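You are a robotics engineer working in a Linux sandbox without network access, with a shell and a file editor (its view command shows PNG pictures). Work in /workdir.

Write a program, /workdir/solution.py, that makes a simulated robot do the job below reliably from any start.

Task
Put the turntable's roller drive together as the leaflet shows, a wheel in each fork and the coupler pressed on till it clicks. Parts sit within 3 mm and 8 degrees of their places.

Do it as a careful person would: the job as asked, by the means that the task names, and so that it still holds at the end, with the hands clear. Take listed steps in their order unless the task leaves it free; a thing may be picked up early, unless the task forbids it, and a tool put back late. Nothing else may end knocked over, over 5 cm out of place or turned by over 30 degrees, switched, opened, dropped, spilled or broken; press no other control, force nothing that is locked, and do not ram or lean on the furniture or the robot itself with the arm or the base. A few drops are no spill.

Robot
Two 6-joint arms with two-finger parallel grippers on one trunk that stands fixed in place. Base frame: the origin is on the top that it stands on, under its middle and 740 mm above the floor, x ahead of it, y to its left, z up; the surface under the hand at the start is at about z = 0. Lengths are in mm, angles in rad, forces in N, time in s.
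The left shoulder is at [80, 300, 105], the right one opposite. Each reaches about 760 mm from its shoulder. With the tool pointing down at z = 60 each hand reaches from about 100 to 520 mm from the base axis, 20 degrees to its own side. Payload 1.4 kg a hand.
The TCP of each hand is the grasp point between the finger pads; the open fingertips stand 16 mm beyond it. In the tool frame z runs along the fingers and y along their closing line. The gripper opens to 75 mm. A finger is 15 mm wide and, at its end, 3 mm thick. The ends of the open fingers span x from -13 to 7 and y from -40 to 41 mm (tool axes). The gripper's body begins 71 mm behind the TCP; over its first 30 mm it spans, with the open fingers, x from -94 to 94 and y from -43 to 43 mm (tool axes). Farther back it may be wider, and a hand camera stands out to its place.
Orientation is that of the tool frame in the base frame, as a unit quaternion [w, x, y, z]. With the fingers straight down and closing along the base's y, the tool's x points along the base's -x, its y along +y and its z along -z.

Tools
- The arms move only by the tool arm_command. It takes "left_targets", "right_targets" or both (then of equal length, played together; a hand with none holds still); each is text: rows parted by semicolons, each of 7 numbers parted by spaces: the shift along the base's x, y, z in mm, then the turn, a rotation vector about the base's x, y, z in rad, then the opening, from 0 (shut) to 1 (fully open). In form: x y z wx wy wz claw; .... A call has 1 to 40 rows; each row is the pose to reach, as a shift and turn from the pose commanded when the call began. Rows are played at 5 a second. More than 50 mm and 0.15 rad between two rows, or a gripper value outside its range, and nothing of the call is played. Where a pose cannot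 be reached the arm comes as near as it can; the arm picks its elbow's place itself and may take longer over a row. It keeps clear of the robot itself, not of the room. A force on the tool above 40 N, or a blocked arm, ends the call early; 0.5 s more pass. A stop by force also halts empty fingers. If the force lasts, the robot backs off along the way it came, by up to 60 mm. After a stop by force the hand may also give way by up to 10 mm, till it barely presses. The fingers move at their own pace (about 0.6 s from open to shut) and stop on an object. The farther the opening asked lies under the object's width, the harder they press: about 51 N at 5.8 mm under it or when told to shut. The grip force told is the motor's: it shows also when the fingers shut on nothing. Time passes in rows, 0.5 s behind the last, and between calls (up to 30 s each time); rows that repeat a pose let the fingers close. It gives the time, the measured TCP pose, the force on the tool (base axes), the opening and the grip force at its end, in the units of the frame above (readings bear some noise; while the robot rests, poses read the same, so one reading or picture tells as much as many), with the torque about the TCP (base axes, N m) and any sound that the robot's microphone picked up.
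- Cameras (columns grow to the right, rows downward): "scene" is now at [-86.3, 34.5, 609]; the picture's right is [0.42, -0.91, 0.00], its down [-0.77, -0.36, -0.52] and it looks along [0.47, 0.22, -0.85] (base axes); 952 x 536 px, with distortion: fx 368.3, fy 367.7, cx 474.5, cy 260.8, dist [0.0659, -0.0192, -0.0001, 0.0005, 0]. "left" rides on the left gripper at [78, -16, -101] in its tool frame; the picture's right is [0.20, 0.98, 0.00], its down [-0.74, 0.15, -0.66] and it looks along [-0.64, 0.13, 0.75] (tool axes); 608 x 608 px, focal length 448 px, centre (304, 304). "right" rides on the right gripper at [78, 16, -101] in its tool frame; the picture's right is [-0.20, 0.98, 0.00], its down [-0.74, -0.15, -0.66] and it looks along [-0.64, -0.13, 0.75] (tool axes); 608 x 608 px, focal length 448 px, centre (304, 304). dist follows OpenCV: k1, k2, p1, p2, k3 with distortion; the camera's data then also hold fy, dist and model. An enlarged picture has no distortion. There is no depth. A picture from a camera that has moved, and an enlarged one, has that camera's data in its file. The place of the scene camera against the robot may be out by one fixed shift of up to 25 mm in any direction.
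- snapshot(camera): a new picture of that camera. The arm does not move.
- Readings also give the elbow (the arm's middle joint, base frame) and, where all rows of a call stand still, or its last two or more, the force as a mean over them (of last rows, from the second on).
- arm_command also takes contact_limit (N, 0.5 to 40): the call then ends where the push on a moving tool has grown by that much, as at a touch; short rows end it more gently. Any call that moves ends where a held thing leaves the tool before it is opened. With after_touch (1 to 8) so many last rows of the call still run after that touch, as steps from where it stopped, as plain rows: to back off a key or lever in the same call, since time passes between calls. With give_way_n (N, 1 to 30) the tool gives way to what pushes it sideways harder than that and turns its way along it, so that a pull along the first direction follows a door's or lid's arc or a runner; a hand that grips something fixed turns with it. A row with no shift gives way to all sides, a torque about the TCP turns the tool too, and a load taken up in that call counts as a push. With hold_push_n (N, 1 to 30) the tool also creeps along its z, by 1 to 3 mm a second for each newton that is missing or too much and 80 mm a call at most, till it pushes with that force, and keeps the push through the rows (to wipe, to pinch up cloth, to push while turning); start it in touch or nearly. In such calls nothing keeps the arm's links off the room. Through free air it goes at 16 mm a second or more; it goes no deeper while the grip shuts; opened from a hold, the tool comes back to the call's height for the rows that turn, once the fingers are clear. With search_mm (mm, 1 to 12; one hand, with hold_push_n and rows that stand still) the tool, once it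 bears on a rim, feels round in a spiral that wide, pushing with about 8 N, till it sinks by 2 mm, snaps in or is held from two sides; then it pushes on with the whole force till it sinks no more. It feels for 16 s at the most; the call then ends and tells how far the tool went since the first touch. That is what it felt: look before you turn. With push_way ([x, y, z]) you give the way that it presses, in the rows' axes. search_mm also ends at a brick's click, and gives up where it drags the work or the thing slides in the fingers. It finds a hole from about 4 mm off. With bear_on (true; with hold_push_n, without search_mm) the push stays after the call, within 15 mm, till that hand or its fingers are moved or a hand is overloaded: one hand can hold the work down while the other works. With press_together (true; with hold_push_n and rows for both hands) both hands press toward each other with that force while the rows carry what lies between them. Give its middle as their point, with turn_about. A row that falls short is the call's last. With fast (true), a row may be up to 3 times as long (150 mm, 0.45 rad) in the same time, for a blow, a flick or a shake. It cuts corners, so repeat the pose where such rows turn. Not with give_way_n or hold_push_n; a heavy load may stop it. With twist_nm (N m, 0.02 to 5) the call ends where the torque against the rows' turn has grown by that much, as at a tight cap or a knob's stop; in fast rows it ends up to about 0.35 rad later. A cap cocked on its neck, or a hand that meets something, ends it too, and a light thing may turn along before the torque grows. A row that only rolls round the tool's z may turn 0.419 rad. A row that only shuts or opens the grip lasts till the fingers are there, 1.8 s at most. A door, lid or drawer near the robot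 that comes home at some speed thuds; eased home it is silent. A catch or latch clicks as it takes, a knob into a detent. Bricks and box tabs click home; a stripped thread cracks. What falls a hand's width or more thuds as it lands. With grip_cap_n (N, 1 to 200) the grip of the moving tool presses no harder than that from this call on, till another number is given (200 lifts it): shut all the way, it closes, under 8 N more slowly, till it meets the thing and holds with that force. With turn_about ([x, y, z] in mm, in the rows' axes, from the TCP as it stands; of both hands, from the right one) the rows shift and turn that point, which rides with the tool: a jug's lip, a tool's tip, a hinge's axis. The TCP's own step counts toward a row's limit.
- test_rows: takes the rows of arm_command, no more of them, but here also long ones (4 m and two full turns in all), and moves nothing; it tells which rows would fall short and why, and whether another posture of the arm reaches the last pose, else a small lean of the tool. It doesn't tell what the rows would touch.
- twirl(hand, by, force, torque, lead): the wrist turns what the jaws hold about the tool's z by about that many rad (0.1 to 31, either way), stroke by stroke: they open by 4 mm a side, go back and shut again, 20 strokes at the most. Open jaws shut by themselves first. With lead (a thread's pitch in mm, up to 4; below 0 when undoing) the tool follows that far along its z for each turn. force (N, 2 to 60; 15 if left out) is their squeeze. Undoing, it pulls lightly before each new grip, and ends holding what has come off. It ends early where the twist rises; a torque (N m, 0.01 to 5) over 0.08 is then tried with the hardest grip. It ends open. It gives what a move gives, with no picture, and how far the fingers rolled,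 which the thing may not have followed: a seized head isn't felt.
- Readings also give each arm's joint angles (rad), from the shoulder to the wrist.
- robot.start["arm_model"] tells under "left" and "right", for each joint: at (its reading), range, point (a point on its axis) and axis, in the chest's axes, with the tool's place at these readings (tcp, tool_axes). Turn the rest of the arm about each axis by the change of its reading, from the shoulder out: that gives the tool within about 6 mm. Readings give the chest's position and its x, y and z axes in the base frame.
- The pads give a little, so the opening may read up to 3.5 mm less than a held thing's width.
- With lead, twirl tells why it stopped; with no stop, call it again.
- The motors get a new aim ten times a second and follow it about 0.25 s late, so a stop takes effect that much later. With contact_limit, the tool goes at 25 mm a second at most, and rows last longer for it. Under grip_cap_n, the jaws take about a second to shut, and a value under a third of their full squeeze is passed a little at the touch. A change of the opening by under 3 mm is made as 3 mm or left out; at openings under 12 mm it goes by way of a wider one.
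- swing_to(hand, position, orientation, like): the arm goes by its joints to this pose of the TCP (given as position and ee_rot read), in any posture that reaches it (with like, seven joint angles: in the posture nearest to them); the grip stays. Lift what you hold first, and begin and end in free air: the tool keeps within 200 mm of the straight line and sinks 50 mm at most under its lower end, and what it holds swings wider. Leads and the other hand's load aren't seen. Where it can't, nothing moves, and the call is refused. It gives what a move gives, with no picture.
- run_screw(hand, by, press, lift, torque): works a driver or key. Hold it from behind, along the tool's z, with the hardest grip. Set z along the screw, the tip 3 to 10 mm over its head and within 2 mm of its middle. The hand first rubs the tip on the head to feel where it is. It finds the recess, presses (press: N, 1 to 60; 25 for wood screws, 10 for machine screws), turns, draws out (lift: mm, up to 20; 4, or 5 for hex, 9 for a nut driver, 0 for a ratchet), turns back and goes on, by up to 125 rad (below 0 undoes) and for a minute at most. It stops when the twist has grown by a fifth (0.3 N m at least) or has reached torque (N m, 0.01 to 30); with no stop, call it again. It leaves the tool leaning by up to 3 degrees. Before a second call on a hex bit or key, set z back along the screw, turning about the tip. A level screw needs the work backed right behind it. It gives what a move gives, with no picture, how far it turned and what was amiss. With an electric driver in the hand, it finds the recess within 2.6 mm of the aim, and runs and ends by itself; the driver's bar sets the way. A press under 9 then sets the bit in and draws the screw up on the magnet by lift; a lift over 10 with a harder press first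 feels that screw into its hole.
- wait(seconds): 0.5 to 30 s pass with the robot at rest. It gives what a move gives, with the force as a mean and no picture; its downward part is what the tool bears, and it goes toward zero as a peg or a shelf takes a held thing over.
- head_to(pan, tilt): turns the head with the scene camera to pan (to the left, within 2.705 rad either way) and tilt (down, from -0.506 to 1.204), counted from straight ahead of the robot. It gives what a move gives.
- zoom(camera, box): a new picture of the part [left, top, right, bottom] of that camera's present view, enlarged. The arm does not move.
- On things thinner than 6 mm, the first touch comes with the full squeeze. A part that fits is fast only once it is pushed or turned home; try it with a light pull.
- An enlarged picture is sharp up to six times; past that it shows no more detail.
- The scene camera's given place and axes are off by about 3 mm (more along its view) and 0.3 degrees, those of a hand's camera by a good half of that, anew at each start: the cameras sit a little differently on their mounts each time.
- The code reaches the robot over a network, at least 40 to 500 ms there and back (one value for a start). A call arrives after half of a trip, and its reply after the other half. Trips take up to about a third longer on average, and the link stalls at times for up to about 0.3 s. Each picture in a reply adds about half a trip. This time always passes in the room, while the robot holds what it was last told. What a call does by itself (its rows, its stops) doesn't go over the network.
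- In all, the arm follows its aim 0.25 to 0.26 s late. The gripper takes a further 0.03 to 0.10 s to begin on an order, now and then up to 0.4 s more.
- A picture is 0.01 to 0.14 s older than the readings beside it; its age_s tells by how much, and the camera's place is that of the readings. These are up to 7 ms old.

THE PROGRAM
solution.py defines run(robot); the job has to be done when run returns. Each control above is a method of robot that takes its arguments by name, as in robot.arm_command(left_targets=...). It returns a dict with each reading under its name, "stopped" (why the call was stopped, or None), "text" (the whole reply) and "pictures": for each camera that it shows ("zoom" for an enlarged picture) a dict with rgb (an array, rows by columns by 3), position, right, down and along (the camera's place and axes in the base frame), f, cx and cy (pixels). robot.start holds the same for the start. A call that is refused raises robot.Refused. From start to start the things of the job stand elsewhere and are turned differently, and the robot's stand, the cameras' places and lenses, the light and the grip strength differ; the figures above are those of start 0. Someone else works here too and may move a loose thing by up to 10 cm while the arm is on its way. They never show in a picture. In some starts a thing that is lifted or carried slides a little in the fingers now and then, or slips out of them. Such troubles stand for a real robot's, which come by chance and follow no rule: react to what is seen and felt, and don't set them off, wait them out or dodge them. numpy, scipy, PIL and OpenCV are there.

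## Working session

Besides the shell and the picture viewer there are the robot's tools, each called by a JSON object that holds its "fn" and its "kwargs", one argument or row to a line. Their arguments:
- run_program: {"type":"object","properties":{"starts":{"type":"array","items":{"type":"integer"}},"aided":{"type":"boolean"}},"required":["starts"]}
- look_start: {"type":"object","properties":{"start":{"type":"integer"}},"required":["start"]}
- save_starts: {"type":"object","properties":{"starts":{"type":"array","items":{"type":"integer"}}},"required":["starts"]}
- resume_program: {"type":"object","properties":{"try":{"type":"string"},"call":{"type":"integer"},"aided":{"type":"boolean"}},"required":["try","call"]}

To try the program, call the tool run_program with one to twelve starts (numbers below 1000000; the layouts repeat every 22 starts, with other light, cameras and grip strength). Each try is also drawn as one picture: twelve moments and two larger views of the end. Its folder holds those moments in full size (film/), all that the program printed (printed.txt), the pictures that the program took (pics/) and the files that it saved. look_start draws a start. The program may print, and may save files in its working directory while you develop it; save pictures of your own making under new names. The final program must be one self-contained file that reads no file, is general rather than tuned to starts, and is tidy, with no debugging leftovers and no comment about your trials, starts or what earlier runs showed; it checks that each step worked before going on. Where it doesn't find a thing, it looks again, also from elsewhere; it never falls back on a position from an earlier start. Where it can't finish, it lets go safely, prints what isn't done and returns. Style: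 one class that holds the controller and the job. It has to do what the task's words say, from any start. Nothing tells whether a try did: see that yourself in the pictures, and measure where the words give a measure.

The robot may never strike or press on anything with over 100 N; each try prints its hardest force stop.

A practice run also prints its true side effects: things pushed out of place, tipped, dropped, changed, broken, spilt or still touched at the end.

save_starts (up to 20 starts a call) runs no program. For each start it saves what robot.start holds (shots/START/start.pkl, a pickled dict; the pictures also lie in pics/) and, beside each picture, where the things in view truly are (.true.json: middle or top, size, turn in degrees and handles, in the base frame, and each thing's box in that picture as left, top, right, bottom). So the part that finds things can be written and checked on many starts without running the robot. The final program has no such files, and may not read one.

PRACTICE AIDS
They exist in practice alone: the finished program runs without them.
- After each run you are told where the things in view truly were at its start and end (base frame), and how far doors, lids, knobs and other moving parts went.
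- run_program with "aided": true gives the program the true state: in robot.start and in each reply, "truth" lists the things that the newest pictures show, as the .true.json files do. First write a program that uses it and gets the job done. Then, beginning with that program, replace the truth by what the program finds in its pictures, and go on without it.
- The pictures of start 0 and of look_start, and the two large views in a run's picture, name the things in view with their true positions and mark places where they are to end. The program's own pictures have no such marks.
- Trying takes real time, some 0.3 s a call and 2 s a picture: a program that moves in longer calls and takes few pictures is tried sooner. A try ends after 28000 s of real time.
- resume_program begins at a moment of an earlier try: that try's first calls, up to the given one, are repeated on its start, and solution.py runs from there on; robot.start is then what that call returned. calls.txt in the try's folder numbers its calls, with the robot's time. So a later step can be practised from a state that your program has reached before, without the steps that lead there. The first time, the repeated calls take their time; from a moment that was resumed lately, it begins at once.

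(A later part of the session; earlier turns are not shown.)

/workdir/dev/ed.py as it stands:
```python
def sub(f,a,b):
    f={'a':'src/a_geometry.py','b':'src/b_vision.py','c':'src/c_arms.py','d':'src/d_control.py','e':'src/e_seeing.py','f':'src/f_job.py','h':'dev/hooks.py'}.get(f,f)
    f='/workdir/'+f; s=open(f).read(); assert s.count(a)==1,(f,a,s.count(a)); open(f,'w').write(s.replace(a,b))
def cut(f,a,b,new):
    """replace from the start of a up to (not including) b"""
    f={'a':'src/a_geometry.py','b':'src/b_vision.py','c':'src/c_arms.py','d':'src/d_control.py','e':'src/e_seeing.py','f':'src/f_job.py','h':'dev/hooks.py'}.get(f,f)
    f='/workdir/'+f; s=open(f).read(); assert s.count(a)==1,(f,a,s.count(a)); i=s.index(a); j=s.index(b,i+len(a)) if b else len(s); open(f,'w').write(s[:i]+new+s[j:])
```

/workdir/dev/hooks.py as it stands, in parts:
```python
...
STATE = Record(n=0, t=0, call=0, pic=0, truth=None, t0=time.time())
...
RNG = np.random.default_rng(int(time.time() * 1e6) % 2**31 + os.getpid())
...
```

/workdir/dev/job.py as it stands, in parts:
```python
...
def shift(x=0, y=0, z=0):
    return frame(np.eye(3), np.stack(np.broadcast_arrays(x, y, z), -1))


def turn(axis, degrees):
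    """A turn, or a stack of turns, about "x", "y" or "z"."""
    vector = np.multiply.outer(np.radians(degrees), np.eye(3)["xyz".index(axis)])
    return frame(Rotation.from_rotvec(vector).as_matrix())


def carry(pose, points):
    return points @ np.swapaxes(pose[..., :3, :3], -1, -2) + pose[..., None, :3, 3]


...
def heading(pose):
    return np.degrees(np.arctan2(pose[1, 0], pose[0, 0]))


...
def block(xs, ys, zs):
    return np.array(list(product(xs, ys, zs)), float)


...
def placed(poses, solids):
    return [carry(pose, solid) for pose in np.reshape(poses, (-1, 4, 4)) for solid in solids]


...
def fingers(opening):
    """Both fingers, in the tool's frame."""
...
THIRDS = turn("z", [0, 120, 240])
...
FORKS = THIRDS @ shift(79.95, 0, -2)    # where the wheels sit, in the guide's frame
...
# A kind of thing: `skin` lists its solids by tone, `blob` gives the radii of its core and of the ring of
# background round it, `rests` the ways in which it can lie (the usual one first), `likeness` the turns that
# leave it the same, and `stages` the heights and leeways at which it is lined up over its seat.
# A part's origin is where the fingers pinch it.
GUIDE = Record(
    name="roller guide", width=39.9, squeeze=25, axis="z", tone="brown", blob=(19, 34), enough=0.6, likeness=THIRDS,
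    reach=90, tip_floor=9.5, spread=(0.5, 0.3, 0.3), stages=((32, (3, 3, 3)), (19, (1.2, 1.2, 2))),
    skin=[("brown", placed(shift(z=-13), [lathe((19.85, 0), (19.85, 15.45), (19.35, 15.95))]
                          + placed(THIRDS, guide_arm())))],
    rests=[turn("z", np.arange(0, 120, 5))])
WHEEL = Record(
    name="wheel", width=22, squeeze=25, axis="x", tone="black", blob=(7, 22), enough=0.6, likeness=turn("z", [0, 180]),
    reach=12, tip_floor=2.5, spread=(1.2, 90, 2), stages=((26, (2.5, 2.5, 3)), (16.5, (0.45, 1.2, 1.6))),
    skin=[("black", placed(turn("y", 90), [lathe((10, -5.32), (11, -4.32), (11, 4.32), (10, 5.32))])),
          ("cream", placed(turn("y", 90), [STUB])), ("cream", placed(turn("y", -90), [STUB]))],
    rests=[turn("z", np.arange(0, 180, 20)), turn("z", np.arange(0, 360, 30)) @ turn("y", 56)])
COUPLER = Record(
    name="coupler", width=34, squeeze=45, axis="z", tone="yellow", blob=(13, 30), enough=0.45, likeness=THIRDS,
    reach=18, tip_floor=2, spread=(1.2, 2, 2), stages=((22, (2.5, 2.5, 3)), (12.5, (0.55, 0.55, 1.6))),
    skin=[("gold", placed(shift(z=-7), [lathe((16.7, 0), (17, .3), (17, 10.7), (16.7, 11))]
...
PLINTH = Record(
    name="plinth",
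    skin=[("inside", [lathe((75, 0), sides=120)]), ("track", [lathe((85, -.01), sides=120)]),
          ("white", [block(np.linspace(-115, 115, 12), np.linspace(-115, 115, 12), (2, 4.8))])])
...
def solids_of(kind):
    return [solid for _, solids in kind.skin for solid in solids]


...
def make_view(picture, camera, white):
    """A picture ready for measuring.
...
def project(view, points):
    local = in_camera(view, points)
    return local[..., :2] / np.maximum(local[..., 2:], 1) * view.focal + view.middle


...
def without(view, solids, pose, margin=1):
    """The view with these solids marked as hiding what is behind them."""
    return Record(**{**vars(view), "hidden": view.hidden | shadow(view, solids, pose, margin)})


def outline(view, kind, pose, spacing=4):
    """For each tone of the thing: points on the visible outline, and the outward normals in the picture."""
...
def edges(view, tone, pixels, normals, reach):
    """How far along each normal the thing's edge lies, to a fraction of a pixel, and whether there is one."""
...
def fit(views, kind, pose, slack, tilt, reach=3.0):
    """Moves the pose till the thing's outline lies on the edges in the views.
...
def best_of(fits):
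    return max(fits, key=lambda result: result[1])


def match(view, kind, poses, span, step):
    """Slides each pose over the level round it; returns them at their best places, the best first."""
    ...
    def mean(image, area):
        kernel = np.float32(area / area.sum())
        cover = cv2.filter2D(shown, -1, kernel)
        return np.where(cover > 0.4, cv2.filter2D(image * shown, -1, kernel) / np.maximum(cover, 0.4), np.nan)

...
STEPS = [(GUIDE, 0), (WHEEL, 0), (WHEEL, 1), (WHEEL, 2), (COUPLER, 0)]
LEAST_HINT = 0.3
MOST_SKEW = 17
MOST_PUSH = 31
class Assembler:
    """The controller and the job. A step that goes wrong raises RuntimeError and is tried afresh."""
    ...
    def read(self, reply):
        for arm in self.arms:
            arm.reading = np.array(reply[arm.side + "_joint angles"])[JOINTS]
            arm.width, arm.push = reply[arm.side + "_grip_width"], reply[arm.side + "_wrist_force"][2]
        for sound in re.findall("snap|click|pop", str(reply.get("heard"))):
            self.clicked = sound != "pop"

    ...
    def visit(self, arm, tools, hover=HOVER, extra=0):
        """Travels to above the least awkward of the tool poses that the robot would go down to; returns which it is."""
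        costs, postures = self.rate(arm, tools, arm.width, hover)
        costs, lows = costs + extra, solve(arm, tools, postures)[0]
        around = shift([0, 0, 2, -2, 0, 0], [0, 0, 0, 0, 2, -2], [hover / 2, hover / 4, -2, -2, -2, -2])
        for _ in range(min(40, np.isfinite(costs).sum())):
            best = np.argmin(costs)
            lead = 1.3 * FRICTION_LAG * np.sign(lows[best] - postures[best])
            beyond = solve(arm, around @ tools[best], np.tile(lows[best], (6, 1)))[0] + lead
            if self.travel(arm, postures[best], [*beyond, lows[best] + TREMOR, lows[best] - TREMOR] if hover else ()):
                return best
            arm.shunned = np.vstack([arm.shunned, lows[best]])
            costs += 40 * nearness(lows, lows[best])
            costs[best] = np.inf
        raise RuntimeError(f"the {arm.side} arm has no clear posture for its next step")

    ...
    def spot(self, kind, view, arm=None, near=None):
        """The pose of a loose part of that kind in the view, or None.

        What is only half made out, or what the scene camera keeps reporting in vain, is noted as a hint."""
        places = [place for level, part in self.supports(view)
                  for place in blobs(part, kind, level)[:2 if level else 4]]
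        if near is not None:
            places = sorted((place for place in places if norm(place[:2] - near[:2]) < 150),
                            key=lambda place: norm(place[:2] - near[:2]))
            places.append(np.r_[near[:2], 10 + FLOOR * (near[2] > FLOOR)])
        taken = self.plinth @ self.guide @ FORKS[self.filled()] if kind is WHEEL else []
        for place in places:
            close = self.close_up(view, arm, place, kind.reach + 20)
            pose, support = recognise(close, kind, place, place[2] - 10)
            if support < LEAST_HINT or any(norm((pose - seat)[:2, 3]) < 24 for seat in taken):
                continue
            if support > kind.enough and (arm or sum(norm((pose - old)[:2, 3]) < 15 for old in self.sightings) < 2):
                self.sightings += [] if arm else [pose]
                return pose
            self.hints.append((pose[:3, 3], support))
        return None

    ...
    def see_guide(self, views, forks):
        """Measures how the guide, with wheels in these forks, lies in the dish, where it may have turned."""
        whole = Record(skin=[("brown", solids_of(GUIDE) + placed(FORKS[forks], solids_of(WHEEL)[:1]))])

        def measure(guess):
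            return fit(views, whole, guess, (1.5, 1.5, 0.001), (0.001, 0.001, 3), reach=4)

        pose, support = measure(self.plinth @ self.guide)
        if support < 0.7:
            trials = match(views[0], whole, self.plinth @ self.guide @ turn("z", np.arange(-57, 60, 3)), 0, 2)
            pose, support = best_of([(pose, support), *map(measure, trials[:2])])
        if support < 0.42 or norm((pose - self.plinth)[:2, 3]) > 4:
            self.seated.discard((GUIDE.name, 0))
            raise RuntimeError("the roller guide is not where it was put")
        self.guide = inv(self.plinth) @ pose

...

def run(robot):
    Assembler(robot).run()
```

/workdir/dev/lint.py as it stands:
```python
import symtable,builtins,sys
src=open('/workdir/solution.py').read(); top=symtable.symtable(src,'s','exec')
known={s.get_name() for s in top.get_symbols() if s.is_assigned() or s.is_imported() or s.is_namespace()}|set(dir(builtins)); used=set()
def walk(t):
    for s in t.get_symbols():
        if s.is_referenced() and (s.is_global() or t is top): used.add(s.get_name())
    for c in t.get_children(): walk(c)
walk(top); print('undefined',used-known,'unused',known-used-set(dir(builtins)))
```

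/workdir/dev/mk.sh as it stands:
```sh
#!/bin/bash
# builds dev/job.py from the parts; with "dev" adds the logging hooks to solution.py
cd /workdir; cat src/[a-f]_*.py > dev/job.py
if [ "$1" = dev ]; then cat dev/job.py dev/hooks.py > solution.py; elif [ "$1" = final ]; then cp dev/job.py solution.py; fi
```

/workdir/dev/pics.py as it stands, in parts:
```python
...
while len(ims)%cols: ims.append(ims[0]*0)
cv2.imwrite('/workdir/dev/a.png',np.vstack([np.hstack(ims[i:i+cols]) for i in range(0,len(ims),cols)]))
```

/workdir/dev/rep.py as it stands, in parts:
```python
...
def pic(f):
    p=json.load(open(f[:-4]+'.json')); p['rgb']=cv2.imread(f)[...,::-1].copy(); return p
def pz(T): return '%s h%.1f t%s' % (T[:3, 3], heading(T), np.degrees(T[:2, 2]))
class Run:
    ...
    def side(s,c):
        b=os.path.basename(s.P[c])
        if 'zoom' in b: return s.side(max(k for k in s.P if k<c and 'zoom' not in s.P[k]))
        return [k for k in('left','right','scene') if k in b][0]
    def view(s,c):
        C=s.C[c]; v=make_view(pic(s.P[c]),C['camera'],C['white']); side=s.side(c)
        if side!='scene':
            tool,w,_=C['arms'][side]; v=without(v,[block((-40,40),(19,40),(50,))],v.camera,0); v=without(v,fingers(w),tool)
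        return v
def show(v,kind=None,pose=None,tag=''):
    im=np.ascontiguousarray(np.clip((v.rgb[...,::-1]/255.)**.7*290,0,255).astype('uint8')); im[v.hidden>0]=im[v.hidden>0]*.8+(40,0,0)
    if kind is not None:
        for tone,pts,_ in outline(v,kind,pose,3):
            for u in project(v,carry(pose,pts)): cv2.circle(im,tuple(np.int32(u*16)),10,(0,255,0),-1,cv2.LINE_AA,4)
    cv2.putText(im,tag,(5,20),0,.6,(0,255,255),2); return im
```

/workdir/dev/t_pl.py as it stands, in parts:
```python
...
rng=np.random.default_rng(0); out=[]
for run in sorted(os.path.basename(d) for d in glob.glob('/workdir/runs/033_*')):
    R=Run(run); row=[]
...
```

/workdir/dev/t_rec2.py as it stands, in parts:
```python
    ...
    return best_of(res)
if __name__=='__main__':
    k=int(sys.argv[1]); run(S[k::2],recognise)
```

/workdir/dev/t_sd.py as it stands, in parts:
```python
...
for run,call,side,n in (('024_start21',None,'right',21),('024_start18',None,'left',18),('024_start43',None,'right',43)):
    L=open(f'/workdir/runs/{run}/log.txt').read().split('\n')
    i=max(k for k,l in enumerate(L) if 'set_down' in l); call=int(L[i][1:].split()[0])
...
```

{"fn": "run_program", "kwargs": {
  "starts": [2216,2217,2221,2200,155,2223],
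  "aided": true
}}

```text
start 2216: the program ran to its end; ended at 294 s after 267 calls; force stops 0; side effects: none; picture: runs/039_start2216/film.png
truly, at the start (base frame, mm): turntable plinth middle [302.0, 268.0, 30.0], turned -83.0 degrees; roller guide middle [305.0, 518.0, 8.0], turned -161.0 degrees; turntable wheel middle [330.0, 44.0, 11.0], turned 139.0 degrees; turntable wheel middle [167.0, 101.0, 11.0], turned 62.0 degrees; turntable wheel middle [421.0, -19.0, 11.0], turned -147.0 degrees; drive coupler middle [353.0, -52.0, 9.0], turned 131.0 degrees; leaflet middle [593.0, 285.0, 133.0], turned -92.0 degrees; wheel rest middle [229.0, 14.0, 4.0], turned -109.0 degrees
truly, at the end (base frame, mm): turntable plinth middle [302.0, 268.0, 30.0], turned -83.0 degrees; roller guide middle [318.0, 271.0, 42.0], turned -82.0 degrees; turntable wheel middle [253.0, 331.0, 45.0], turned 128.0 degrees; turntable wheel middle [271.0, 195.0, 45.0], turned 68.0 degrees; turntable wheel middle [381.0, 280.0, 45.0], turned -172.0 degrees; drive coupler middle [302.0, 268.0, 60.0], turned -83.0 degrees; wheel rest middle [229.0, 14.0, 4.0], turned -109.0 degrees; leaflet middle [593.0, 285.0, 133.0], turned -92.0 degrees

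start 2217: the program ran to its end; ended at 407 s after 345 calls; force stops 0; side effects: none; picture: runs/039_start2217/film.png
truly, at the start (base frame, mm): turntable plinth middle [341.0, 122.0, 30.0], turned 88.0 degrees; roller guide middle [305.0, 420.0, 8.0], turned 79.0 degrees; turntable wheel middle [148.0, -137.0, 11.0], turned 109.0 degrees; turntable wheel middle [342.0, -150.0, 11.0], turned -173.0 degrees; turntable wheel middle [227.0, -321.0, 11.0], turned 21.0 degrees; drive coupler middle [79.0, -43.0, 9.0], turned 95.0 degrees; wheel rest middle [232.0, -185.0, 4.0], turned -90.0 degrees; leaflet middle [595.0, 122.0, 133.0], turned -87.0 degrees
truly, at the end (base frame, mm): turntable plinth middle [341.0, 122.0, 30.0], turned 88.0 degrees; roller guide middle [358.0, 122.0, 42.0], turned -91.0 degrees; turntable wheel middle [302.0, 192.0, 45.0], turned 118.0 degrees; turntable wheel middle [422.0, 120.0, 45.0], turned 179.0 degrees; turntable wheel middle [300.0, 54.0, 45.0], turned 59.0 degrees; drive coupler middle [341.0, 122.0, 60.0], turned 149.0 degrees; wheel rest middle [232.0, -185.0, 4.0], turned -90.0 degrees

start 2221: the program ran to its end; ended at 602 s after 701 calls; force stops 0; side effects: none; picture: runs/039_start2221/film.png
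truly, at the start (base frame, mm): turntable plinth middle [289.0, 331.0, 30.0], turned 92.0 degrees; roller guide middle [310.0, 643.0, 8.0], turned 97.0 degrees; turntable wheel middle [163.0, -15.0, 11.0], turned -128.0 degrees; turntable wheel middle [52.0, 158.0, 11.0], turned -38.0 degrees; turntable wheel middle [310.0, 166.0, 11.0], turned -76.0 degrees; drive coupler middle [136.0, 114.0, 9.0], turned 156.0 degrees; leaflet middle [554.0, 338.0, 133.0], turned -97.0 degrees; wheel rest middle [232.0, 15.0, 4.0], turned -90.0 degrees
truly, at the end (base frame, mm): turntable plinth middle [289.0, 331.0, 30.0], turned 92.0 degrees; roller guide middle [280.0, 344.0, 42.0], turned 32.0 degrees; turntable wheel middle [369.0, 333.0, 45.0], turned 1.0 degrees; turntable wheel middle [252.0, 260.0, 45.0], turned 62.0 degrees; turntable wheel middle [247.0, 398.0, 45.0], turned -58.0 degrees; drive coupler middle [289.0, 331.0, 60.0], turned 152.0 degrees; wheel rest middle [232.0, 15.0, 4.0], turned -90.0 degrees; leaflet middle [554.0, 338.0, 133.0], turned -97.0 degrees
Trying again, as the left arm has no clear posture for its next step.
Trying again, as the left arm has no clear posture for its next step.
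Trying again, as the left arm has no clear posture for its next step.
Trying again, as the left arm has no clear posture for its next step.

start 2200: the program ran to its end; ended at 344 s after 283 calls; force stops 0; side effects: none; picture: runs/039_start2200/film.png
truly, at the start (base frame, mm): turntable plinth middle [242.0, 268.0, 30.0], turned 91.0 degrees; roller guide middle [229.0, 569.0, 8.0], turned -133.0 degrees; turntable wheel middle [317.0, 15.0, 11.0], turned -171.0 degrees; turntable wheel middle [315.0, 70.0, 11.0], turned 103.0 degrees; turntable wheel middle [104.0, 40.0, 11.0], turned -72.0 degrees; drive coupler middle [-15.0, 126.0, 9.0], turned 73.0 degrees; leaflet middle [514.0, 340.0, 133.0], turned -100.0 degrees; wheel rest middle [182.0, -35.0, 4.0], turned -90.0 degrees
truly, at the end (base frame, mm): turntable plinth middle [242.0, 268.0, 30.0], turned 91.0 degrees; roller guide middle [235.0, 253.0, 42.0], turned 151.0 degrees; turntable wheel middle [322.0, 269.0, 45.0], turned -179.0 degrees; turntable wheel middle [204.0, 198.0, 45.0], turned 61.0 degrees; turntable wheel middle [201.0, 336.0, 45.0], turned -59.0 degrees; drive coupler middle [242.0, 268.0, 60.0], turned 152.0 degrees; wheel rest middle [182.0, -35.0, 4.0], turned -90.0 degrees; leaflet middle [514.0, 340.0, 133.0], turned -100.0 degrees

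start 155: the program ran to its end; ended at 457 s after 372 calls; force stops 0; side effects: none; picture: runs/039_start155/film.png
truly, at the start (base frame, mm): turntable plinth middle [323.0, 360.0, 30.0], turned -80.0 degrees; roller guide middle [353.0, 619.0, 8.0], turned 25.0 degrees; turntable wheel middle [308.0, 21.0, 11.0], turned 44.0 degrees; turntable wheel middle [206.0, 163.0, 11.0], turned -41.0 degrees; drive coupler middle [394.0, 78.0, 9.0], turned 179.0 degrees; wheel rest middle [232.0, 15.0, 4.0], turned -90.0 degrees
truly, at the end (base frame, mm): turntable plinth middle [271.0, 392.0, 30.0], turned -81.0 degrees; roller guide middle [260.0, 404.0, 42.0], turned 39.0 degrees; turntable wheel middle [350.0, 403.0, 45.0], turned -172.0 degrees; turntable wheel middle [242.0, 316.0, 45.0], turned -112.0 degrees; turntable wheel middle [221.0, 454.0, 45.0], turned 128.0 degrees; drive coupler middle [271.0, 392.0, 60.0], turned 159.0 degrees; wheel rest middle [232.0, 15.0, 4.0], turned -90.0 degrees; leaflet middle [589.0, 344.0, 133.0], turned -89.0 degrees
Trying again, as the plinth is not where it was seen.

start 2223: the program ran to its end; ended at 474 s after 424 calls; force stops 0; side effects: none; picture: runs/039_start2223/film.png
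truly, at the start (base frame, mm): turntable plinth middle [323.0, 360.0, 30.0], turned -80.0 degrees; roller guide middle [353.0, 619.0, 8.0], turned 25.0 degrees; turntable wheel middle [308.0, 21.0, 11.0], turned 44.0 degrees; turntable wheel middle [206.0, 163.0, 11.0], turned -41.0 degrees; drive coupler middle [394.0, 78.0, 9.0], turned 179.0 degrees; wheel rest middle [232.0, 15.0, 4.0], turned -90.0 degrees
truly, at the end (base frame, mm): turntable plinth middle [323.0, 360.0, 30.0], turned -80.0 degrees; roller guide middle [339.0, 364.0, 42.0], turned -80.0 degrees; turntable wheel middle [402.0, 374.0, 45.0], turned -170.0 degrees; turntable wheel middle [295.0, 286.0, 45.0], turned -108.0 degrees; turntable wheel middle [271.0, 422.0, 45.0], turned -50.0 degrees; drive coupler middle [323.0, 360.0, 60.0], turned 160.0 degrees; wheel rest middle [232.0, 15.0, 4.0], turned -90.0 degrees; leaflet middle [589.0, 344.0, 133.0], turned -89.0 degrees
Trying again, as the wheel slipped out of the fingers.
Trying again, as the wheel is no longer where it was seen.
```

```bash
cd /workdir && echo 2216; grep "fit whole" runs/039_start2216/log.txt | awk '{printf "%s:%s ", $1, $5}'; echo; for r in runs/039_* runs/033_*; do echo -n "$(basename $r) "; grep "fit whole" $r/log.txt | awk '{print $5}' | sort -n | head -4 | tr '\n' ' '; echo; done | paste - - -; echo; grep -E "TROUBLE|bother|\] (pick|fetch|insert|set_down|look_at|find|SEATED)" runs/039_start2221/log.txt | cut -c1-110 | sed -n 1,75p | paste - - | cut -c1-200; grep -c "NOT ALLOWED" runs/039_start2221/log.txt
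```

```text
2216
[12:0.84 [96:0.94 [99:0.88 [104:0.91 [108:0.87 [115:0.96 [142:0.54 [145:0.72 [148:0.70 [155:0.86 [180:0.89 [183:0.83 [188:0.83 [192:0.83 [196:0.84 [203:0.90 [254:0.95 [258:0.74 [262:0.90 
039_start155 0.61 0.75 0.76 0.76 	039_start2200 0.63 0.67 0.67 0.69 	039_start2216 0.54 0.70 0.72 0.74 
039_start2217 0.67 0.68 0.71 0.71 	039_start2221 0.71 0.72 0.74 0.76 	039_start2223 0.68 0.70 0.74 0.76 
033_start125 0.62 0.67 0.70 0.70 	033_start132 0.51 0.52 0.54 0.54 	033_start133 0.70 0.73 0.73 0.73 
033_start135 0.55 0.56 0.56 0.57 	033_start136 0.47 0.64 0.66 0.66 	033_start137 0.65 0.68 0.71 0.72 
033_start139 0.67 0.71 0.73 0.76 	033_start140 0.62 0.64 0.65 0.67 	033_start141 0.66 0.66 0.68 0.70 
033_start142 0.61 0.62 0.71 0.72 	033_start143 0.62 0.64 0.69 0.69 	033_start144 0.66 0.69 0.69 0.70 

[6 8s] find_plinth	[8 10s] look_at left 
[13 14s] fetch roller guide 	[13 14s] find roller guide
[33 33s] look_at left 	[46 51s] look_at left 
[58 64s] look_at left 	[64 80s]    bother left 3.8
[64 80s]    bother right inf	[64 80s] pick left roller guide  
[79 96s] insert roller guide 0	[97 121s] SEATED roller guide 0 guide h-0.4
[97 121s] fetch wheel 	[97 121s] find wheel
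[102 123s]    bother left 0.9	[102 123s]    bother right 50.1
[102 123s] pick left wheel  	[120 151s] insert wheel 0
[152 191s] SEATED wheel 0 guide h-0.5	[152 191s] fetch wheel 
[152 191s] find wheel	[157 193s]    bother left 58.5
[157 193s]    bother right 156.9	[157 193s] pick left wheel  
[198 196s] !! TROUBLE in visit the left arm has no clear posture for its next step	[198 196s] fetch wheel 
[198 196s] find wheel	[205 211s]    bother left 160.3
[205 211s]    bother right 157.1	[205 211s] pick left wheel  
[247 215s] !! TROUBLE in visit the left arm has no clear posture for its next step	[247 215s] fetch wheel 
[247 215s] find wheel	[255 230s]    bother left 2.3
[255 230s]    bother right 133.1	[255 230s] pick left wheel  
[272 254s] insert wheel 1	[290 279s] SEATED wheel 1 guide h-0.7
[290 279s] fetch wheel 	[290 279s] find wheel
[295 281s]    bother left 58.6	[295 281s]    bother right 156.9
[295 281s] pick left wheel  	[336 284s] !! TROUBLE in visit the left arm has no clear posture for its next step
[336 284s] fetch wheel 	[336 284s] find wheel
[348 303s]    bother left 168.1	[348 303s]    bother right 157.0
[348 303s] pick left wheel  	[389 306s] !! TROUBLE in visit the left arm has no clear posture for its next step
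[389 306s] fetch wheel 	[389 306s] find wheel
[420 337s] look_at left 	[424 349s]    bother left 87.6
[424 349s]    bother right inf	[424 349s] pick left wheel  
[561 418s] set_down left	[574 446s] find wheel
[586 453s]    bother left 1.9	[586 453s]    bother right 132.3
[586 453s] pick left wheel  	[603 476s] insert wheel 2
[632 515s] SEATED wheel 2 guide h-0.1	[632 515s] fetch coupler 
[632 515s] find coupler	[635 516s]    bother left 1.5
[635 516s]    bother right 78.7	[635 516s] pick left coupler  
[650 532s] insert coupler 0	[689 576s] SEATED wheel 0 guide h-0.2
[693 583s] SEATED wheel 1 guide h-0.1	[697 592s] SEATED wheel 2 guide h-0.1
271
```

```bash
cd /workdir && L=runs/039_start2221/log.txt; awk -F'[][ ]+' '$2>=157 && $2<=198' $L | grep -E "NOT ALLOWED" | awk '{printf "%s/%s ", $5,$6}'; echo; awk -F'[][ ]+' '$2>=157 && $2<=198' $L | grep -E "NOT ALLOWED" | cut -c1-90 | sed -n '1~5p'; awk -F'[][ ]+' '$2>=424 && $2<=575' $L | grep -vE "NOT ALLOWED|TRUTH|fit|AIM" | cut -c1-170 | head -40; for s in 035_start175 037_start2243 036_start2202 036_start2200; do awk '{if($4=="test_rows")n++; else {if(n>8)printf "%d@%s ",n,$1; n=0}}' runs/$s/calls.txt; echo " $s"; done
```

```text
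28/36 28/36 28/36 28/36 28/36 28/36 28/36 28/36 28/36 28/36 28/36 28/36 27/36 28/36 28/36 28/36 28/36 28/36 28/36 28/36 28/36 28/36 28/36 28/36 28/36 28/36 28/36 28/36 28/36 28/36 28/36 28/36 28/36 28/36 28/36 28/36 28/36 19/36 28/36 28/36 
[159 196s]    NOT ALLOWED 28 36 [1.31 0.01 2.25 1.2  1.54 0.66]
[164 196s]    NOT ALLOWED 28 36 [ 1.34 -0.17  2.35  1.1   1.51  0.4 ]
[169 196s]    NOT ALLOWED 28 36 [1.24 0.12 2.2  1.25 1.5  0.59]
[174 196s]    NOT ALLOWED 28 36 [1.33 0.21 2.13 1.33 1.6  0.74]
[179 196s]    NOT ALLOWED 28 36 [1.09 0.31 2.15 1.31 1.32 0.34]
[184 196s]    NOT ALLOWED 28 36 [1.53 0.08 2.19 1.26 1.72 0.65]
[189 196s]    NOT ALLOWED 28 36 [1.22 0.36 2.09 1.34 1.41 0.22]
[194 196s]    NOT ALLOWED 28 36 [ 1.42 -0.15  2.33  1.1   1.54  0.22]
[424 349s]    REC wheel 0.91 [ 65. 150.  13.]
[424 349s] park right
[424 349s]    bother left 87.6
[424 349s]    bother right inf
[424 349s] pick left wheel  
[425 351s] grip left 35 -> 35.0 0.1
[461 368s]    follow l [ 63.05 149.29  64.09] err [-1.05 -0.33  0.68] dq [ 1. -6. -1. -0. -4.  2.] F [-0.8, 0.0, 0.7] w 35.0
[461 368s]    visit left lean 21 q [ 1.84 -0.37  2.33  1.14  1.94  0.52]
[463 368s]    REC wheel 0.99 [ 64. 149.  15.]
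[479 379s]    follow l [ 63.76 149.68  66.77] err [0.94 0.18 0.15] dq [ 1. 14. -9.  7.  6.  2.] F [0.6, -0.1, 1.3] w 35.0
[479 379s]    visit left lean 20 q [ 1.11 -0.32  2.33  1.15  1.23  0.11]
[481 379s]    REC wheel 0.97 [ 65. 151.  12.]
[507 392s]    follow l [ 66.58 146.42  57.76] err [ 0.41  0.5  -0.42] dq [-1. -0.  2. -2.  1. -3.] F [0.0, 0.8, 0.9] w 35.0
[507 392s]    visit left lean 34 q [1.35 0.27 1.99 1.43 1.51 0.39]
[509 392s]    REC wheel 0.97 [ 63. 155.  12.]
[549 410s]    follow l [ 65.38 155.68  64.7 ] err [1.96 1.47 0.29] dq [-6. -4.  1.  3.  8. -3.] F [-0.4, -0.2, 1.1] w 35.0
[549 410s]    visit left lean 26 q [ 1.24  0.05  2.12  1.34  1.3  -0.13]
[551 410s]    REC wheel 0.97 [ 63. 153.  12.]
[553 412s]    follow l [ 63.76 154.45  64.27] err [ 0.23  1.76 -0.02] dq [-2.  2.  2.  4.  2. -5.] F [-0.8, 1.4, -0.2] w 35.0
[553 412s]    visit left lean 26 q [ 1.25  0.06  2.12  1.34  1.29 -0.13]
[553 412s] descend left  
[555 414s]    follow l [ 62.63 152.6   36.16] err [-0.26  0.11 -0.03] dq [ 2. -1.  1. -1. -0. -2.] F [0.6, 0.1, 1.4] w 35.0
[557 415s]    follow l [ 63.1  152.77  14.32] err [0.33 0.21 0.55] dq [-2. -2. -1.  2.  2.  3.] F [-0.4, -1.0, 0.4] w 35.0
[559 417s] grip left 0 -> 22.8 22.5
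[560 418s]    follow l [ 63.9  153.21  56.39] err [ 0.61 -0.55  0.98] dq [-2. -0. -5.  4.  0. -3.] F [0.2, 1.2, -0.8] w 22.8
[561 418s]    held [-0.99  0.06 12.9 ] [-32.26  10.   142.48] skew 66.5
[561 418s] set_down left
[567 430s]    follow l [341.14 140.03  53.32] err [ 0.35 -0.5   0.27] dq [ 3. -4.  5. -7.  4.  2.] F [-0.6, 1.0, -0.4] w 22.8
[567 430s]    visit left lean 20 q [ 0.76  0.49  1.55  1.39  1.77 -1.37]
[568 432s]    follow l [340.27 140.53  24.61] err [-0.52 -0.01  1.57] dq [-0. -6.  1.  2. -3.  4.] F [0.6, -0.3, 0.5] w 22.8
[569 433s]    follow l [340.12 140.26  11.43] err [-0.67 -0.27  1.38] dq [ 2. -3. -1.  4. -1.  4.] F [0.3, -0.6, 1.1] w 22.8
[569 433s] release left
[570 434s] grip left 32 -> 32.0 0.0
[571 436s]    follow l [339.18 141.18  56.2 ] err [-0.44  0.44 -2.14] dq [-0. -1. 10. -9. -0. -2.] F [-0.2, 0.9, -1.6] w 32.0
[571 436s] park left
[574 446s]    follow l [222.82 344.22 113.67] err [-0.91  0.35  0.17] dq [-2. -1.  1.  2.  5. 13.] F [0.5, 0.6, 0.1] w 32.0
[574 446s] find wheel
41@207  035_start175
42@171  037_start2243
 036_start2202
234@465 46@604  036_start2200
```

```bash
cd /workdir && . dev/env && cat > dev/t_g.py <<'E'
from rep import *
R=Run('039_start2216'); c=142; C=R.C[c]; cs=sorted(R.P); c0=cs[cs.index(c)-1]
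tool,w,load=C['arms']['left']
vs=[R.view(k) for k in (c0,c)]; vs[0].camera=tool@inv(R.C[c0]['arms']['left'][0])@vs[0].camera
vs=[without(v,solids_of(WHEEL),tool@load[1]) for v in vs]
whole=Record(skin=[("brown", solids_of(GUIDE) + placed(FORKS[[0]], solids_of(WHEEL)[:1]))])
pose,s=fit(vs,whole,C['plinth']@C['guide'],(1.5,1.5,.001),(.001,.001,3),reach=4); print(s,pz(inv(C['plinth'])@pose))
ims=[]
for v in vs:
    im=show(v)
    for tone,pts,n in outline(v,whole,pose):
        px=project(v,carry(pose,pts)); off,good=edges(v,tone,px,n,2); print(len(px),good.mean())
        for u,g in zip(px,good): cv2.circle(im,tuple(np.int32(u)),2,(0,255,0) if g else (0,0,255),-1)
    ims.append(im)
t=vs[1].tones['brown']; ims.append(cv2.cvtColor(np.uint8(np.clip((t[...,1]-np.median(t[...,1]))*80+128,0,255)),cv2.COLOR_GRAY2BGR))
cv2.imwrite('/workdir/dev/a.png',np.hstack(ims))
E
python dev/t_g.py
```

```text
0.5379746835443038 [ 0.66 -0.15 13.  ] h0.5 t[-0.  0.]
206 1.0
268 0.75
```

View /workdir/dev/a.png

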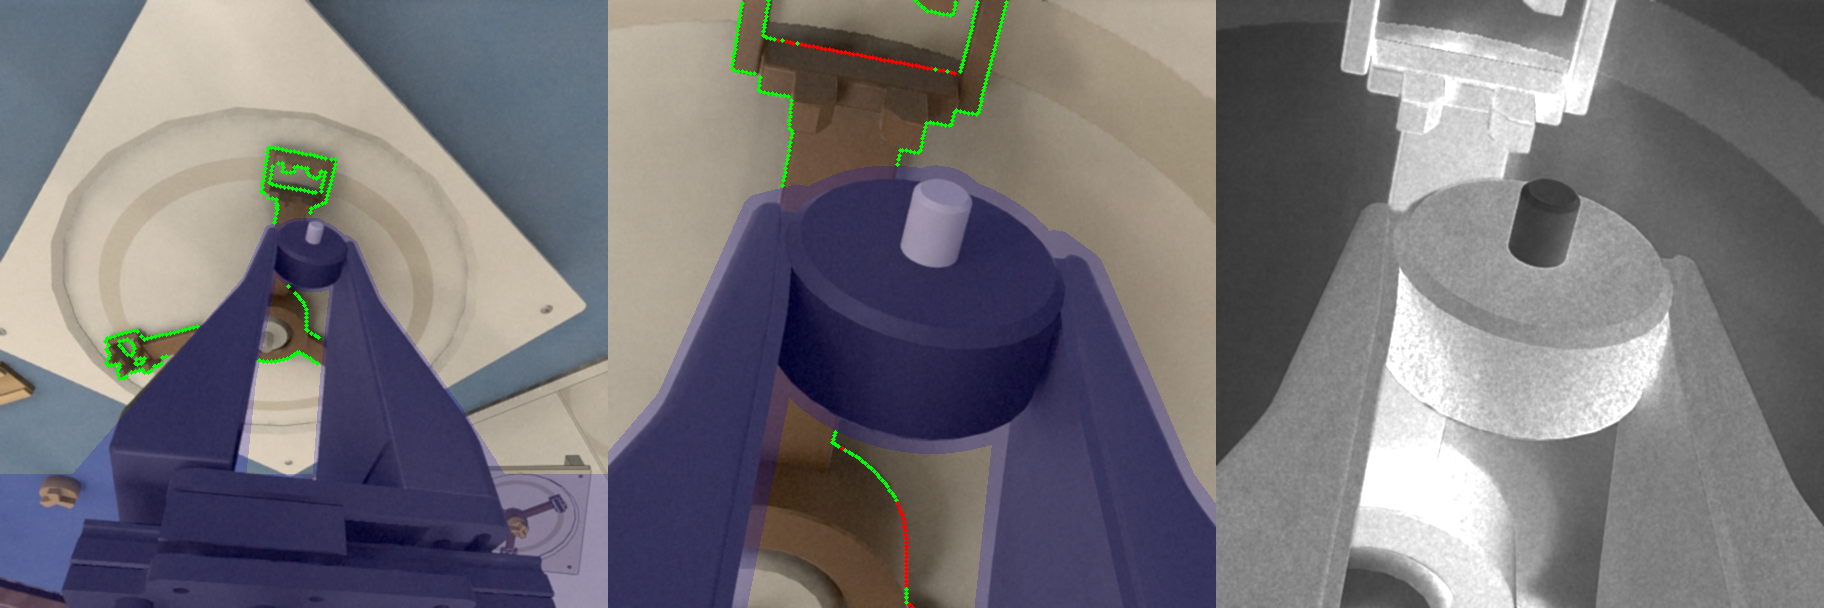

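```bash
cd /workdir && . dev/env && cat > dev/t_g2.py <<'E'
from rep import *
import re
from multiprocessing import Pool
def one(run):
    R=Run(run); cs=sorted(R.P); out=[]
    log=open(f'/workdir/runs/{run}/log.txt').read()
    seen=sorted({(float(s),int(c)) for c,s in re.findall(r'\[(\d+) \d+s\]    fit whole (\S+)',log)})
    for s0,c in seen[:5]:
        C=R.C[c]; side=R.side(c)
        if side=='scene' or 'zoom' not in R.P[c]: continue
        tool,w,load=C['arms'][side]
        if not load: continue
        c0=cs[cs.index(c)-1]; vs=[R.view(k) for k in (c0,c)]; vs[0].camera=tool@inv(R.C[c0]['arms'][side][0])@vs[0].camera
        vs=[without(v,solids_of(WHEEL),tool@load[1]) for v in vs]
        n=len(set(re.findall(r'SEATED wheel (\d)',log[:log.index('[%d '%c)])))
        whole=Record(skin=[("brown", solids_of(GUIDE) + placed(FORKS[list(range(n))], solids_of(WHEEL)[:1]))])
        m=lambda g,v=vs: fit(v,whole,g,(1.5,1.5,.001),(.001,.001,3),reach=4)
        G=C['plinth']@C['guide']; p,s=m(G); wide=m(G,vs[:1])[1]
        wrong=[m(G@T) for T in (turn('z',12),turn('z',25),turn('z',-45),turn('z',60),shift(12),shift(0,12),shift(z=-10))]
        out.append([s,wide]+[q if norm((w_-p)[:3,3])>2 or abs(heading(inv(p)@w_))>3 else 0 for w_,q in wrong])
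    return out
if __name__=='__main__':
    runs=sorted(os.path.basename(d) for d in glob.glob('/workdir/runs/033_*')+glob.glob('/workdir/runs/039_*'))
    o=np.array(sum(Pool(2).map(one,runs),[])); print(len(o))
    print('right, both',np.sort(o[:,0])[:10]); print('right, wide',np.sort(o[:,1])[:10]); print('wrong max',o[:,2:].max(0),'95%',np.percentile(o[:,2:],95,axis=0))
E
python dev/t_g2.py
```

```text
76
right, both [0.47 0.54 0.55 0.56 0.56 0.56 0.56 0.57 0.58 0.58]
right, wide [0.57 0.6  0.64 0.67 0.67 0.67 0.67 0.67 0.68 0.69]
wrong max [0.16 0.2  0.11 0.14 0.35 0.65 0.43] 95% [0.13 0.14 0.09 0.11 0.15 0.59 0.38]
```

```bash
cd /workdir && . dev/env && cat > dev/t_g3.py <<'E'
from rep import *
R=Run('039_start2216'); C=R.C[142]; tool0,w,load=C['arms']['left']; eye=inv(tool0)@R.C[141]['camera']
whole=Record(skin=[("brown", solids_of(GUIDE) + placed(FORKS[[0]], solids_of(WHEEL)[:1]))])
for a,b in (('157_left','158_zoom'),('199_left','200_zoom'),('241_left','242_zoom')):
    ps=[pic(f'/workdir/runs/037_start2216/pics/{n}.png') for n in (a,b)]
    cam=R.C[141]['camera']; vs=[]
    for p in ps:
        v=make_view(p,cam,C['white']); v=without(v,[block((-40,40),(19,40),(50,))],v.camera,0); v=without(v,fingers(w),cam@inv(eye))
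        vs.append(without(v,solids_of(WHEEL),cam@inv(eye)@load[1],2))
    trials=match(vs[0],PLINTH,shift(z=np.arange(-15,16,5))@C['plinth'],40,2.5)[:3]
    P,s=best_of(fit(vs[:1],PLINTH,t,8,4,reach=8) for t in trials); P,s=fit(vs[:1],PLINTH,P,4,1.5,reach=4)
    p,q=fit(vs,whole,P@C['guide'],(1.5,1.5,.001),(.001,.001,3),reach=4)
    p2,q2=fit(vs,whole,p,(1.5,1.5,1.5),(1,1,3),reach=2)
    print(a,'plinth %.2f'%s,'guide %.2f'%q,pz(inv(P)@p),'| free %.2f'%q2,pz(inv(P)@p2))
E
python dev/t_g3.py
```

```text
157_left plinth 0.89 guide 0.36 [-0.37  1.11 13.  ] h0.7 t[-0.  0.] | free 0.40 [-0.61  1.62 13.75] h0.8 t[0.16 0.01]
199_left plinth 0.89 guide 0.28 [-1.52  1.36 13.  ] h0.6 t[-0.  0.] | free 0.40 [-1.41  1.98 14.27] h1.0 t[-0.67  0.42]
241_left plinth 0.89 guide 0.64 [-0.41  0.34 13.  ] h0.9 t[-0.  0.] | free 0.67 [-0.46  0.54 12.97] h1.0 t[ 0.29 -0.25]
```

```bash
cd /workdir && . dev/env && cat >> dev/t_g3.py <<'E'
    m=lambda v,g,r: fit(v,whole,g,(1.5,1.5,.001),(.001,.001,3),reach=r)
    w1,s1=m(vs[:1],P@C['guide'],4); print('    wide %.2f'%s1,pz(inv(P)@w1),*['| r%.1f %.2f %s'%(r,m(vs,w1,r)[1],pz(inv(P)@m(vs,w1,r)[0])[:28]) for r in (.6,1,2)])
E
python dev/t_g3.py; sed -i 's/        wrong=\[m(G@T).*/        w1=m(G,vs[:1])[0]; wrong=[fit(vs,whole,w1,(1.5,1.5,.001),(.001,.001,3),reach=r) for r in (.6,1,2)]/; s/        out.append(\[s,wide\].*/        F=lambda g:(inv(p)@g@FORKS[min(n,2)]-FORKS[min(n,2)])[:2,3]; out.append([s,wide]+[q for _,q in wrong]+[norm(F(g)) for g,_ in wrong])/; s/    print(.right, both.*/    print(np.percentile(o,[0,5,25,50,75,95,100],axis=0))/' dev/t_g2.py && python dev/t_g2.py
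```

```text
157_left plinth 0.89 guide 0.36 [-0.37  1.11 13.  ] h0.7 t[-0.  0.] | free 0.40 [-0.61  1.62 13.75] h0.8 t[0.16 0.01]
    wide 0.79 [-0.43  0.53 13.  ] h1.0 t[-0.  0.] | r0.6 0.42 [-0.24  0.68 13.  ] h0.6 t[- | r1.0 0.37 [-0.33  1.09 13.  ] h0.7 t[- | r2.0 0.36 [-0.35  1.14 13.  ] h0.8 t[-
199_left plinth 0.89 guide 0.28 [-1.52  1.36 13.  ] h0.6 t[-0.  0.] | free 0.40 [-1.41  1.98 14.27] h1.0 t[-0.67  0.42]
    wide 0.82 [-0.42  0.54 13.  ] h1.0 t[-0.  0.] | r0.6 0.61 [-0.36  0.36 13.  ] h0.9 t[- | r1.0 0.61 [-0.37  0.36 13.  ] h0.9 t[- | r2.0 0.61 [-0.36  0.36 13.  ] h0.9 t[-
241_left plinth 0.89 guide 0.64 [-0.41  0.34 13.  ] h0.9 t[-0.  0.] | free 0.67 [-0.46  0.54 12.97] h1.0 t[ 0.29 -0.25]
    wide 0.79 [-0.46  0.53 13.  ] h1.0 t[-0.  0.] | r0.6 0.64 [-0.43  0.33 13.  ] h0.9 t[- | r1.0 0.64 [-0.43  0.33 13.  ] h0.9 t[- | r2.0 0.64 [-0.43  0.33 13.  ] h0.9 t[-
76
[[0.47 0.57 0.47 0.46 0.46 0.   0.   0.  ]
 [0.56 0.67 0.58 0.58 0.58 0.   0.   0.  ]
 [0.64 0.71 0.65 0.64 0.64 0.   0.   0.  ]
 [0.68 0.77 0.69 0.68 0.69 0.   0.   0.  ]
 [0.72 0.8  0.73 0.73 0.72 0.01 0.   0.  ]
 [0.76 0.91 0.77 0.77 0.77 1.16 1.16 1.15]
 [0.84 0.95 0.85 0.85 0.84 3.12 3.12 3.12]]
```

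```bash
cd /workdir && . dev/env && sed -i 's/    print(np.percentile.*/    print(o[o[:,5]>.3])/' dev/t_g2.py && python dev/t_g2.py && python - <<'E'
from ed import *
sub('f','''        def measure(guess):
            return fit(views, whole, guess, (1.5, 1.5, 0.001), (0.001, 0.001, 3), reach=4)
''','''        def measure(guess):
            slack, tilt = (1.5, 1.5, 0.001), (0.001, 0.001, 3)
            return fit(views, whole, fit(views[:1], whole, guess, slack, tilt, reach=4)[0], slack, tilt, reach=0.6)
''')
sub('f','if support < 0.42 or norm((pose - self.plinth)','if support < 0.3 or norm((pose - self.plinth)')
sub('f','''where it may have turned."""''','''where it may have turned.

        The first view, the wide one, leads; in the others, a shadow's edge is easily taken for the guide's."""''')
sub('d','min(40, np.isfinite(costs).sum())','min(90, np.isfinite(costs).sum())')
E
grep -hE "REC " runs/039_*/log.txt | awk '{k=$4; s=(k=="roller")?$6:$5; b=int(s*10); h[k" "b]++} END{for(x in h) print x, h[x]}' | sort -k1,1 -k2n | awk '{printf "%s%s:%s ", ($1!=p?"\n"$1" ":""), $2/10, $3; p=$1}'; echo; grep -E "REC roller|look_at" runs/039_start2221/log.txt | awk '{ if ($3=="look_at") print; else if ($6>0.2) print}' | head -20; grep -m1 TRUTH runs/039_start2221/log.txt
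```

```text
76
[[0.65 0.95 0.69 0.69 0.62 1.45 1.45 0.02]
 [0.58 0.94 0.72 0.72 0.71 1.39 1.39 1.39]
 [0.55 0.6  0.55 0.53 0.55 0.34 0.02 0.01]
 [0.56 0.83 0.62 0.62 0.63 1.15 1.16 1.15]
 [0.56 0.8  0.64 0.64 0.66 1.16 1.16 1.16]
 [0.56 0.83 0.62 0.62 0.63 1.15 1.16 1.15]
 [0.56 0.8  0.64 0.64 0.66 1.16 1.16 1.16]
 [0.47 0.71 0.47 0.46 0.46 0.76 0.   0.  ]
 [0.61 0.91 0.73 0.62 0.62 0.77 0.   0.  ]
 [0.64 0.85 0.8  0.8  0.78 3.12 3.12 3.12]]

coupler 0.7:1 0.8:8 0.9:3 
roller 0:30 0.1:31 0.2:3 0.3:1 0.4:2 0.6:1 0.7:1 0.8:6 0.9:4 
wheel 0:29 0.1:14 0.2:66 0.3:51 0.4:14 0.5:1 0.6:10 0.7:1 0.8:6 0.9:42 1:8 
[8 10s] look_at left 
[20 18s]    REC roller guide 0.21 [342. 645.  12.]
[33 33s] look_at left 
[44 51s]    REC roller guide 0.29 [341. 643.  14.]
[46 51s] look_at left 
[50 60s]    REC roller guide 0.48 [336. 637.  19.]
[58 64s] look_at left 
[64 80s]    REC roller guide 0.90 [343. 643.  17.]
[69 87s]    REC roller guide 0.90 [341. 646.  20.]
[420 337s] look_at left 
[8 10s]    TRUTH pli[289, 331, 30]92/0 gui[310, 643, 8]97/0 whe[163, -15, 11]-128/0 whe[52, 158, 11]-38/0 whe[310, 166, 11]-76/0 cou[136, 114, 9]156/0
```

```bash
cd /workdir && . dev/env && python - <<'E'
from ed import *
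sub('d','LEAST_HINT = 0.3\n','')
sub('e','support < LEAST_HINT or','support < kind.hint or')
sub('a','''# background round it, `rests` the ways in which it can lie (the usual one first), `likeness` the turns that
# leave it the same, and `stages` the heights and leeways at which it is lined up over its seat.''','''# background round it, `enough` and `hint` the support at which it counts as seen or is worth a closer look,
# `rests` the ways in which it can lie (the usual one first), `likeness` the turns that leave it the same,
# and `stages` the heights and leeways at which it is lined up over its seat.''')
sub('a','''blob=(19, 34), enough=0.6, likeness=THIRDS,
    reach=90, tip_floor=9.5, spread=(0.5, 0.3, 0.3), stages=''','''blob=(19, 34), enough=0.6, hint=0.2,
    reach=90, tip_floor=9.5, spread=(0.5, 0.3, 0.3), likeness=THIRDS,
    stages=''')
sub('a','''blob=(7, 22), enough=0.6, likeness=turn("z", [0, 180]),
    reach=12, tip_floor=2.5, spread=(1.2, 90, 2), stages=''','''blob=(7, 22), enough=0.6, hint=0.45,
    reach=12, tip_floor=2.5, spread=(1.2, 90, 2), likeness=turn("z", [0, 180]),
    stages=''')
sub('a','''blob=(13, 30), enough=0.45, likeness=THIRDS,
    reach=18, tip_floor=2, spread=(1.2, 2, 2), stages=''','''blob=(13, 30), enough=0.45, hint=0.3,
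    reach=18, tip_floor=2, spread=(1.2, 2, 2), likeness=THIRDS,
    stages=''')
sub('h','''def run(robot):''','''FAKE_SLIP = 1
_find_plinth = Assembler.find_plinth
def find_plinth(self):
    _find_plinth(self)
    if FAKE_SLIP and not getattr(STATE, 'faked', 0):
        STATE.faked = 1; a = RNG.uniform(0.6, 2.4); r = RNG.uniform(45, 65); s = shift(r * np.cos(a), r * np.sin(a))
        self.scene_error = s @ self.scene_error; blind = int(os.getcwd()[-1]) % 2
        log('TROUBLE FAKE SLIP', s[:2, 3], 'blind', blind)
        if blind: self.watch_plinth = lambda view: None
Assembler.find_plinth = find_plinth
def run(robot):''')
E
dev/mk.sh dev && python dev/lint.py && awk 'length>120' dev/job.py; grep -E "REC wheel 0.6" runs/039_*/log.txt | cut -c10-90 | head -10
```

```text
undefined set() unused {'run'}
start2217/log.txt:[73 91s]    REC wheel 0.62 [ 285. -182.   12.]
start2221/log.txt:[155 193s]    REC wheel 0.65 [385. 334.  43.]
start2221/log.txt:[203 211s]    REC wheel 0.65 [385. 334.  43.]
start2221/log.txt:[252 230s]    REC wheel 0.65 [385. 334.  44.]
start2221/log.txt:[293 281s]    REC wheel 0.64 [385. 334.  43.]
start2221/log.txt:[346 303s]    REC wheel 0.64 [384. 333.  45.]
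start2221/log.txt:[399 325s]    REC wheel 0.65 [384. 334.  44.]
start2221/log.txt:[415 337s]    REC wheel 0.68 [389. 335.  42.]
start2221/log.txt:[585 453s]    REC wheel 0.64 [385. 334.  43.]
start2223/log.txt:[248 284s]    REC wheel 0.64 [267. 426.  45.]
```

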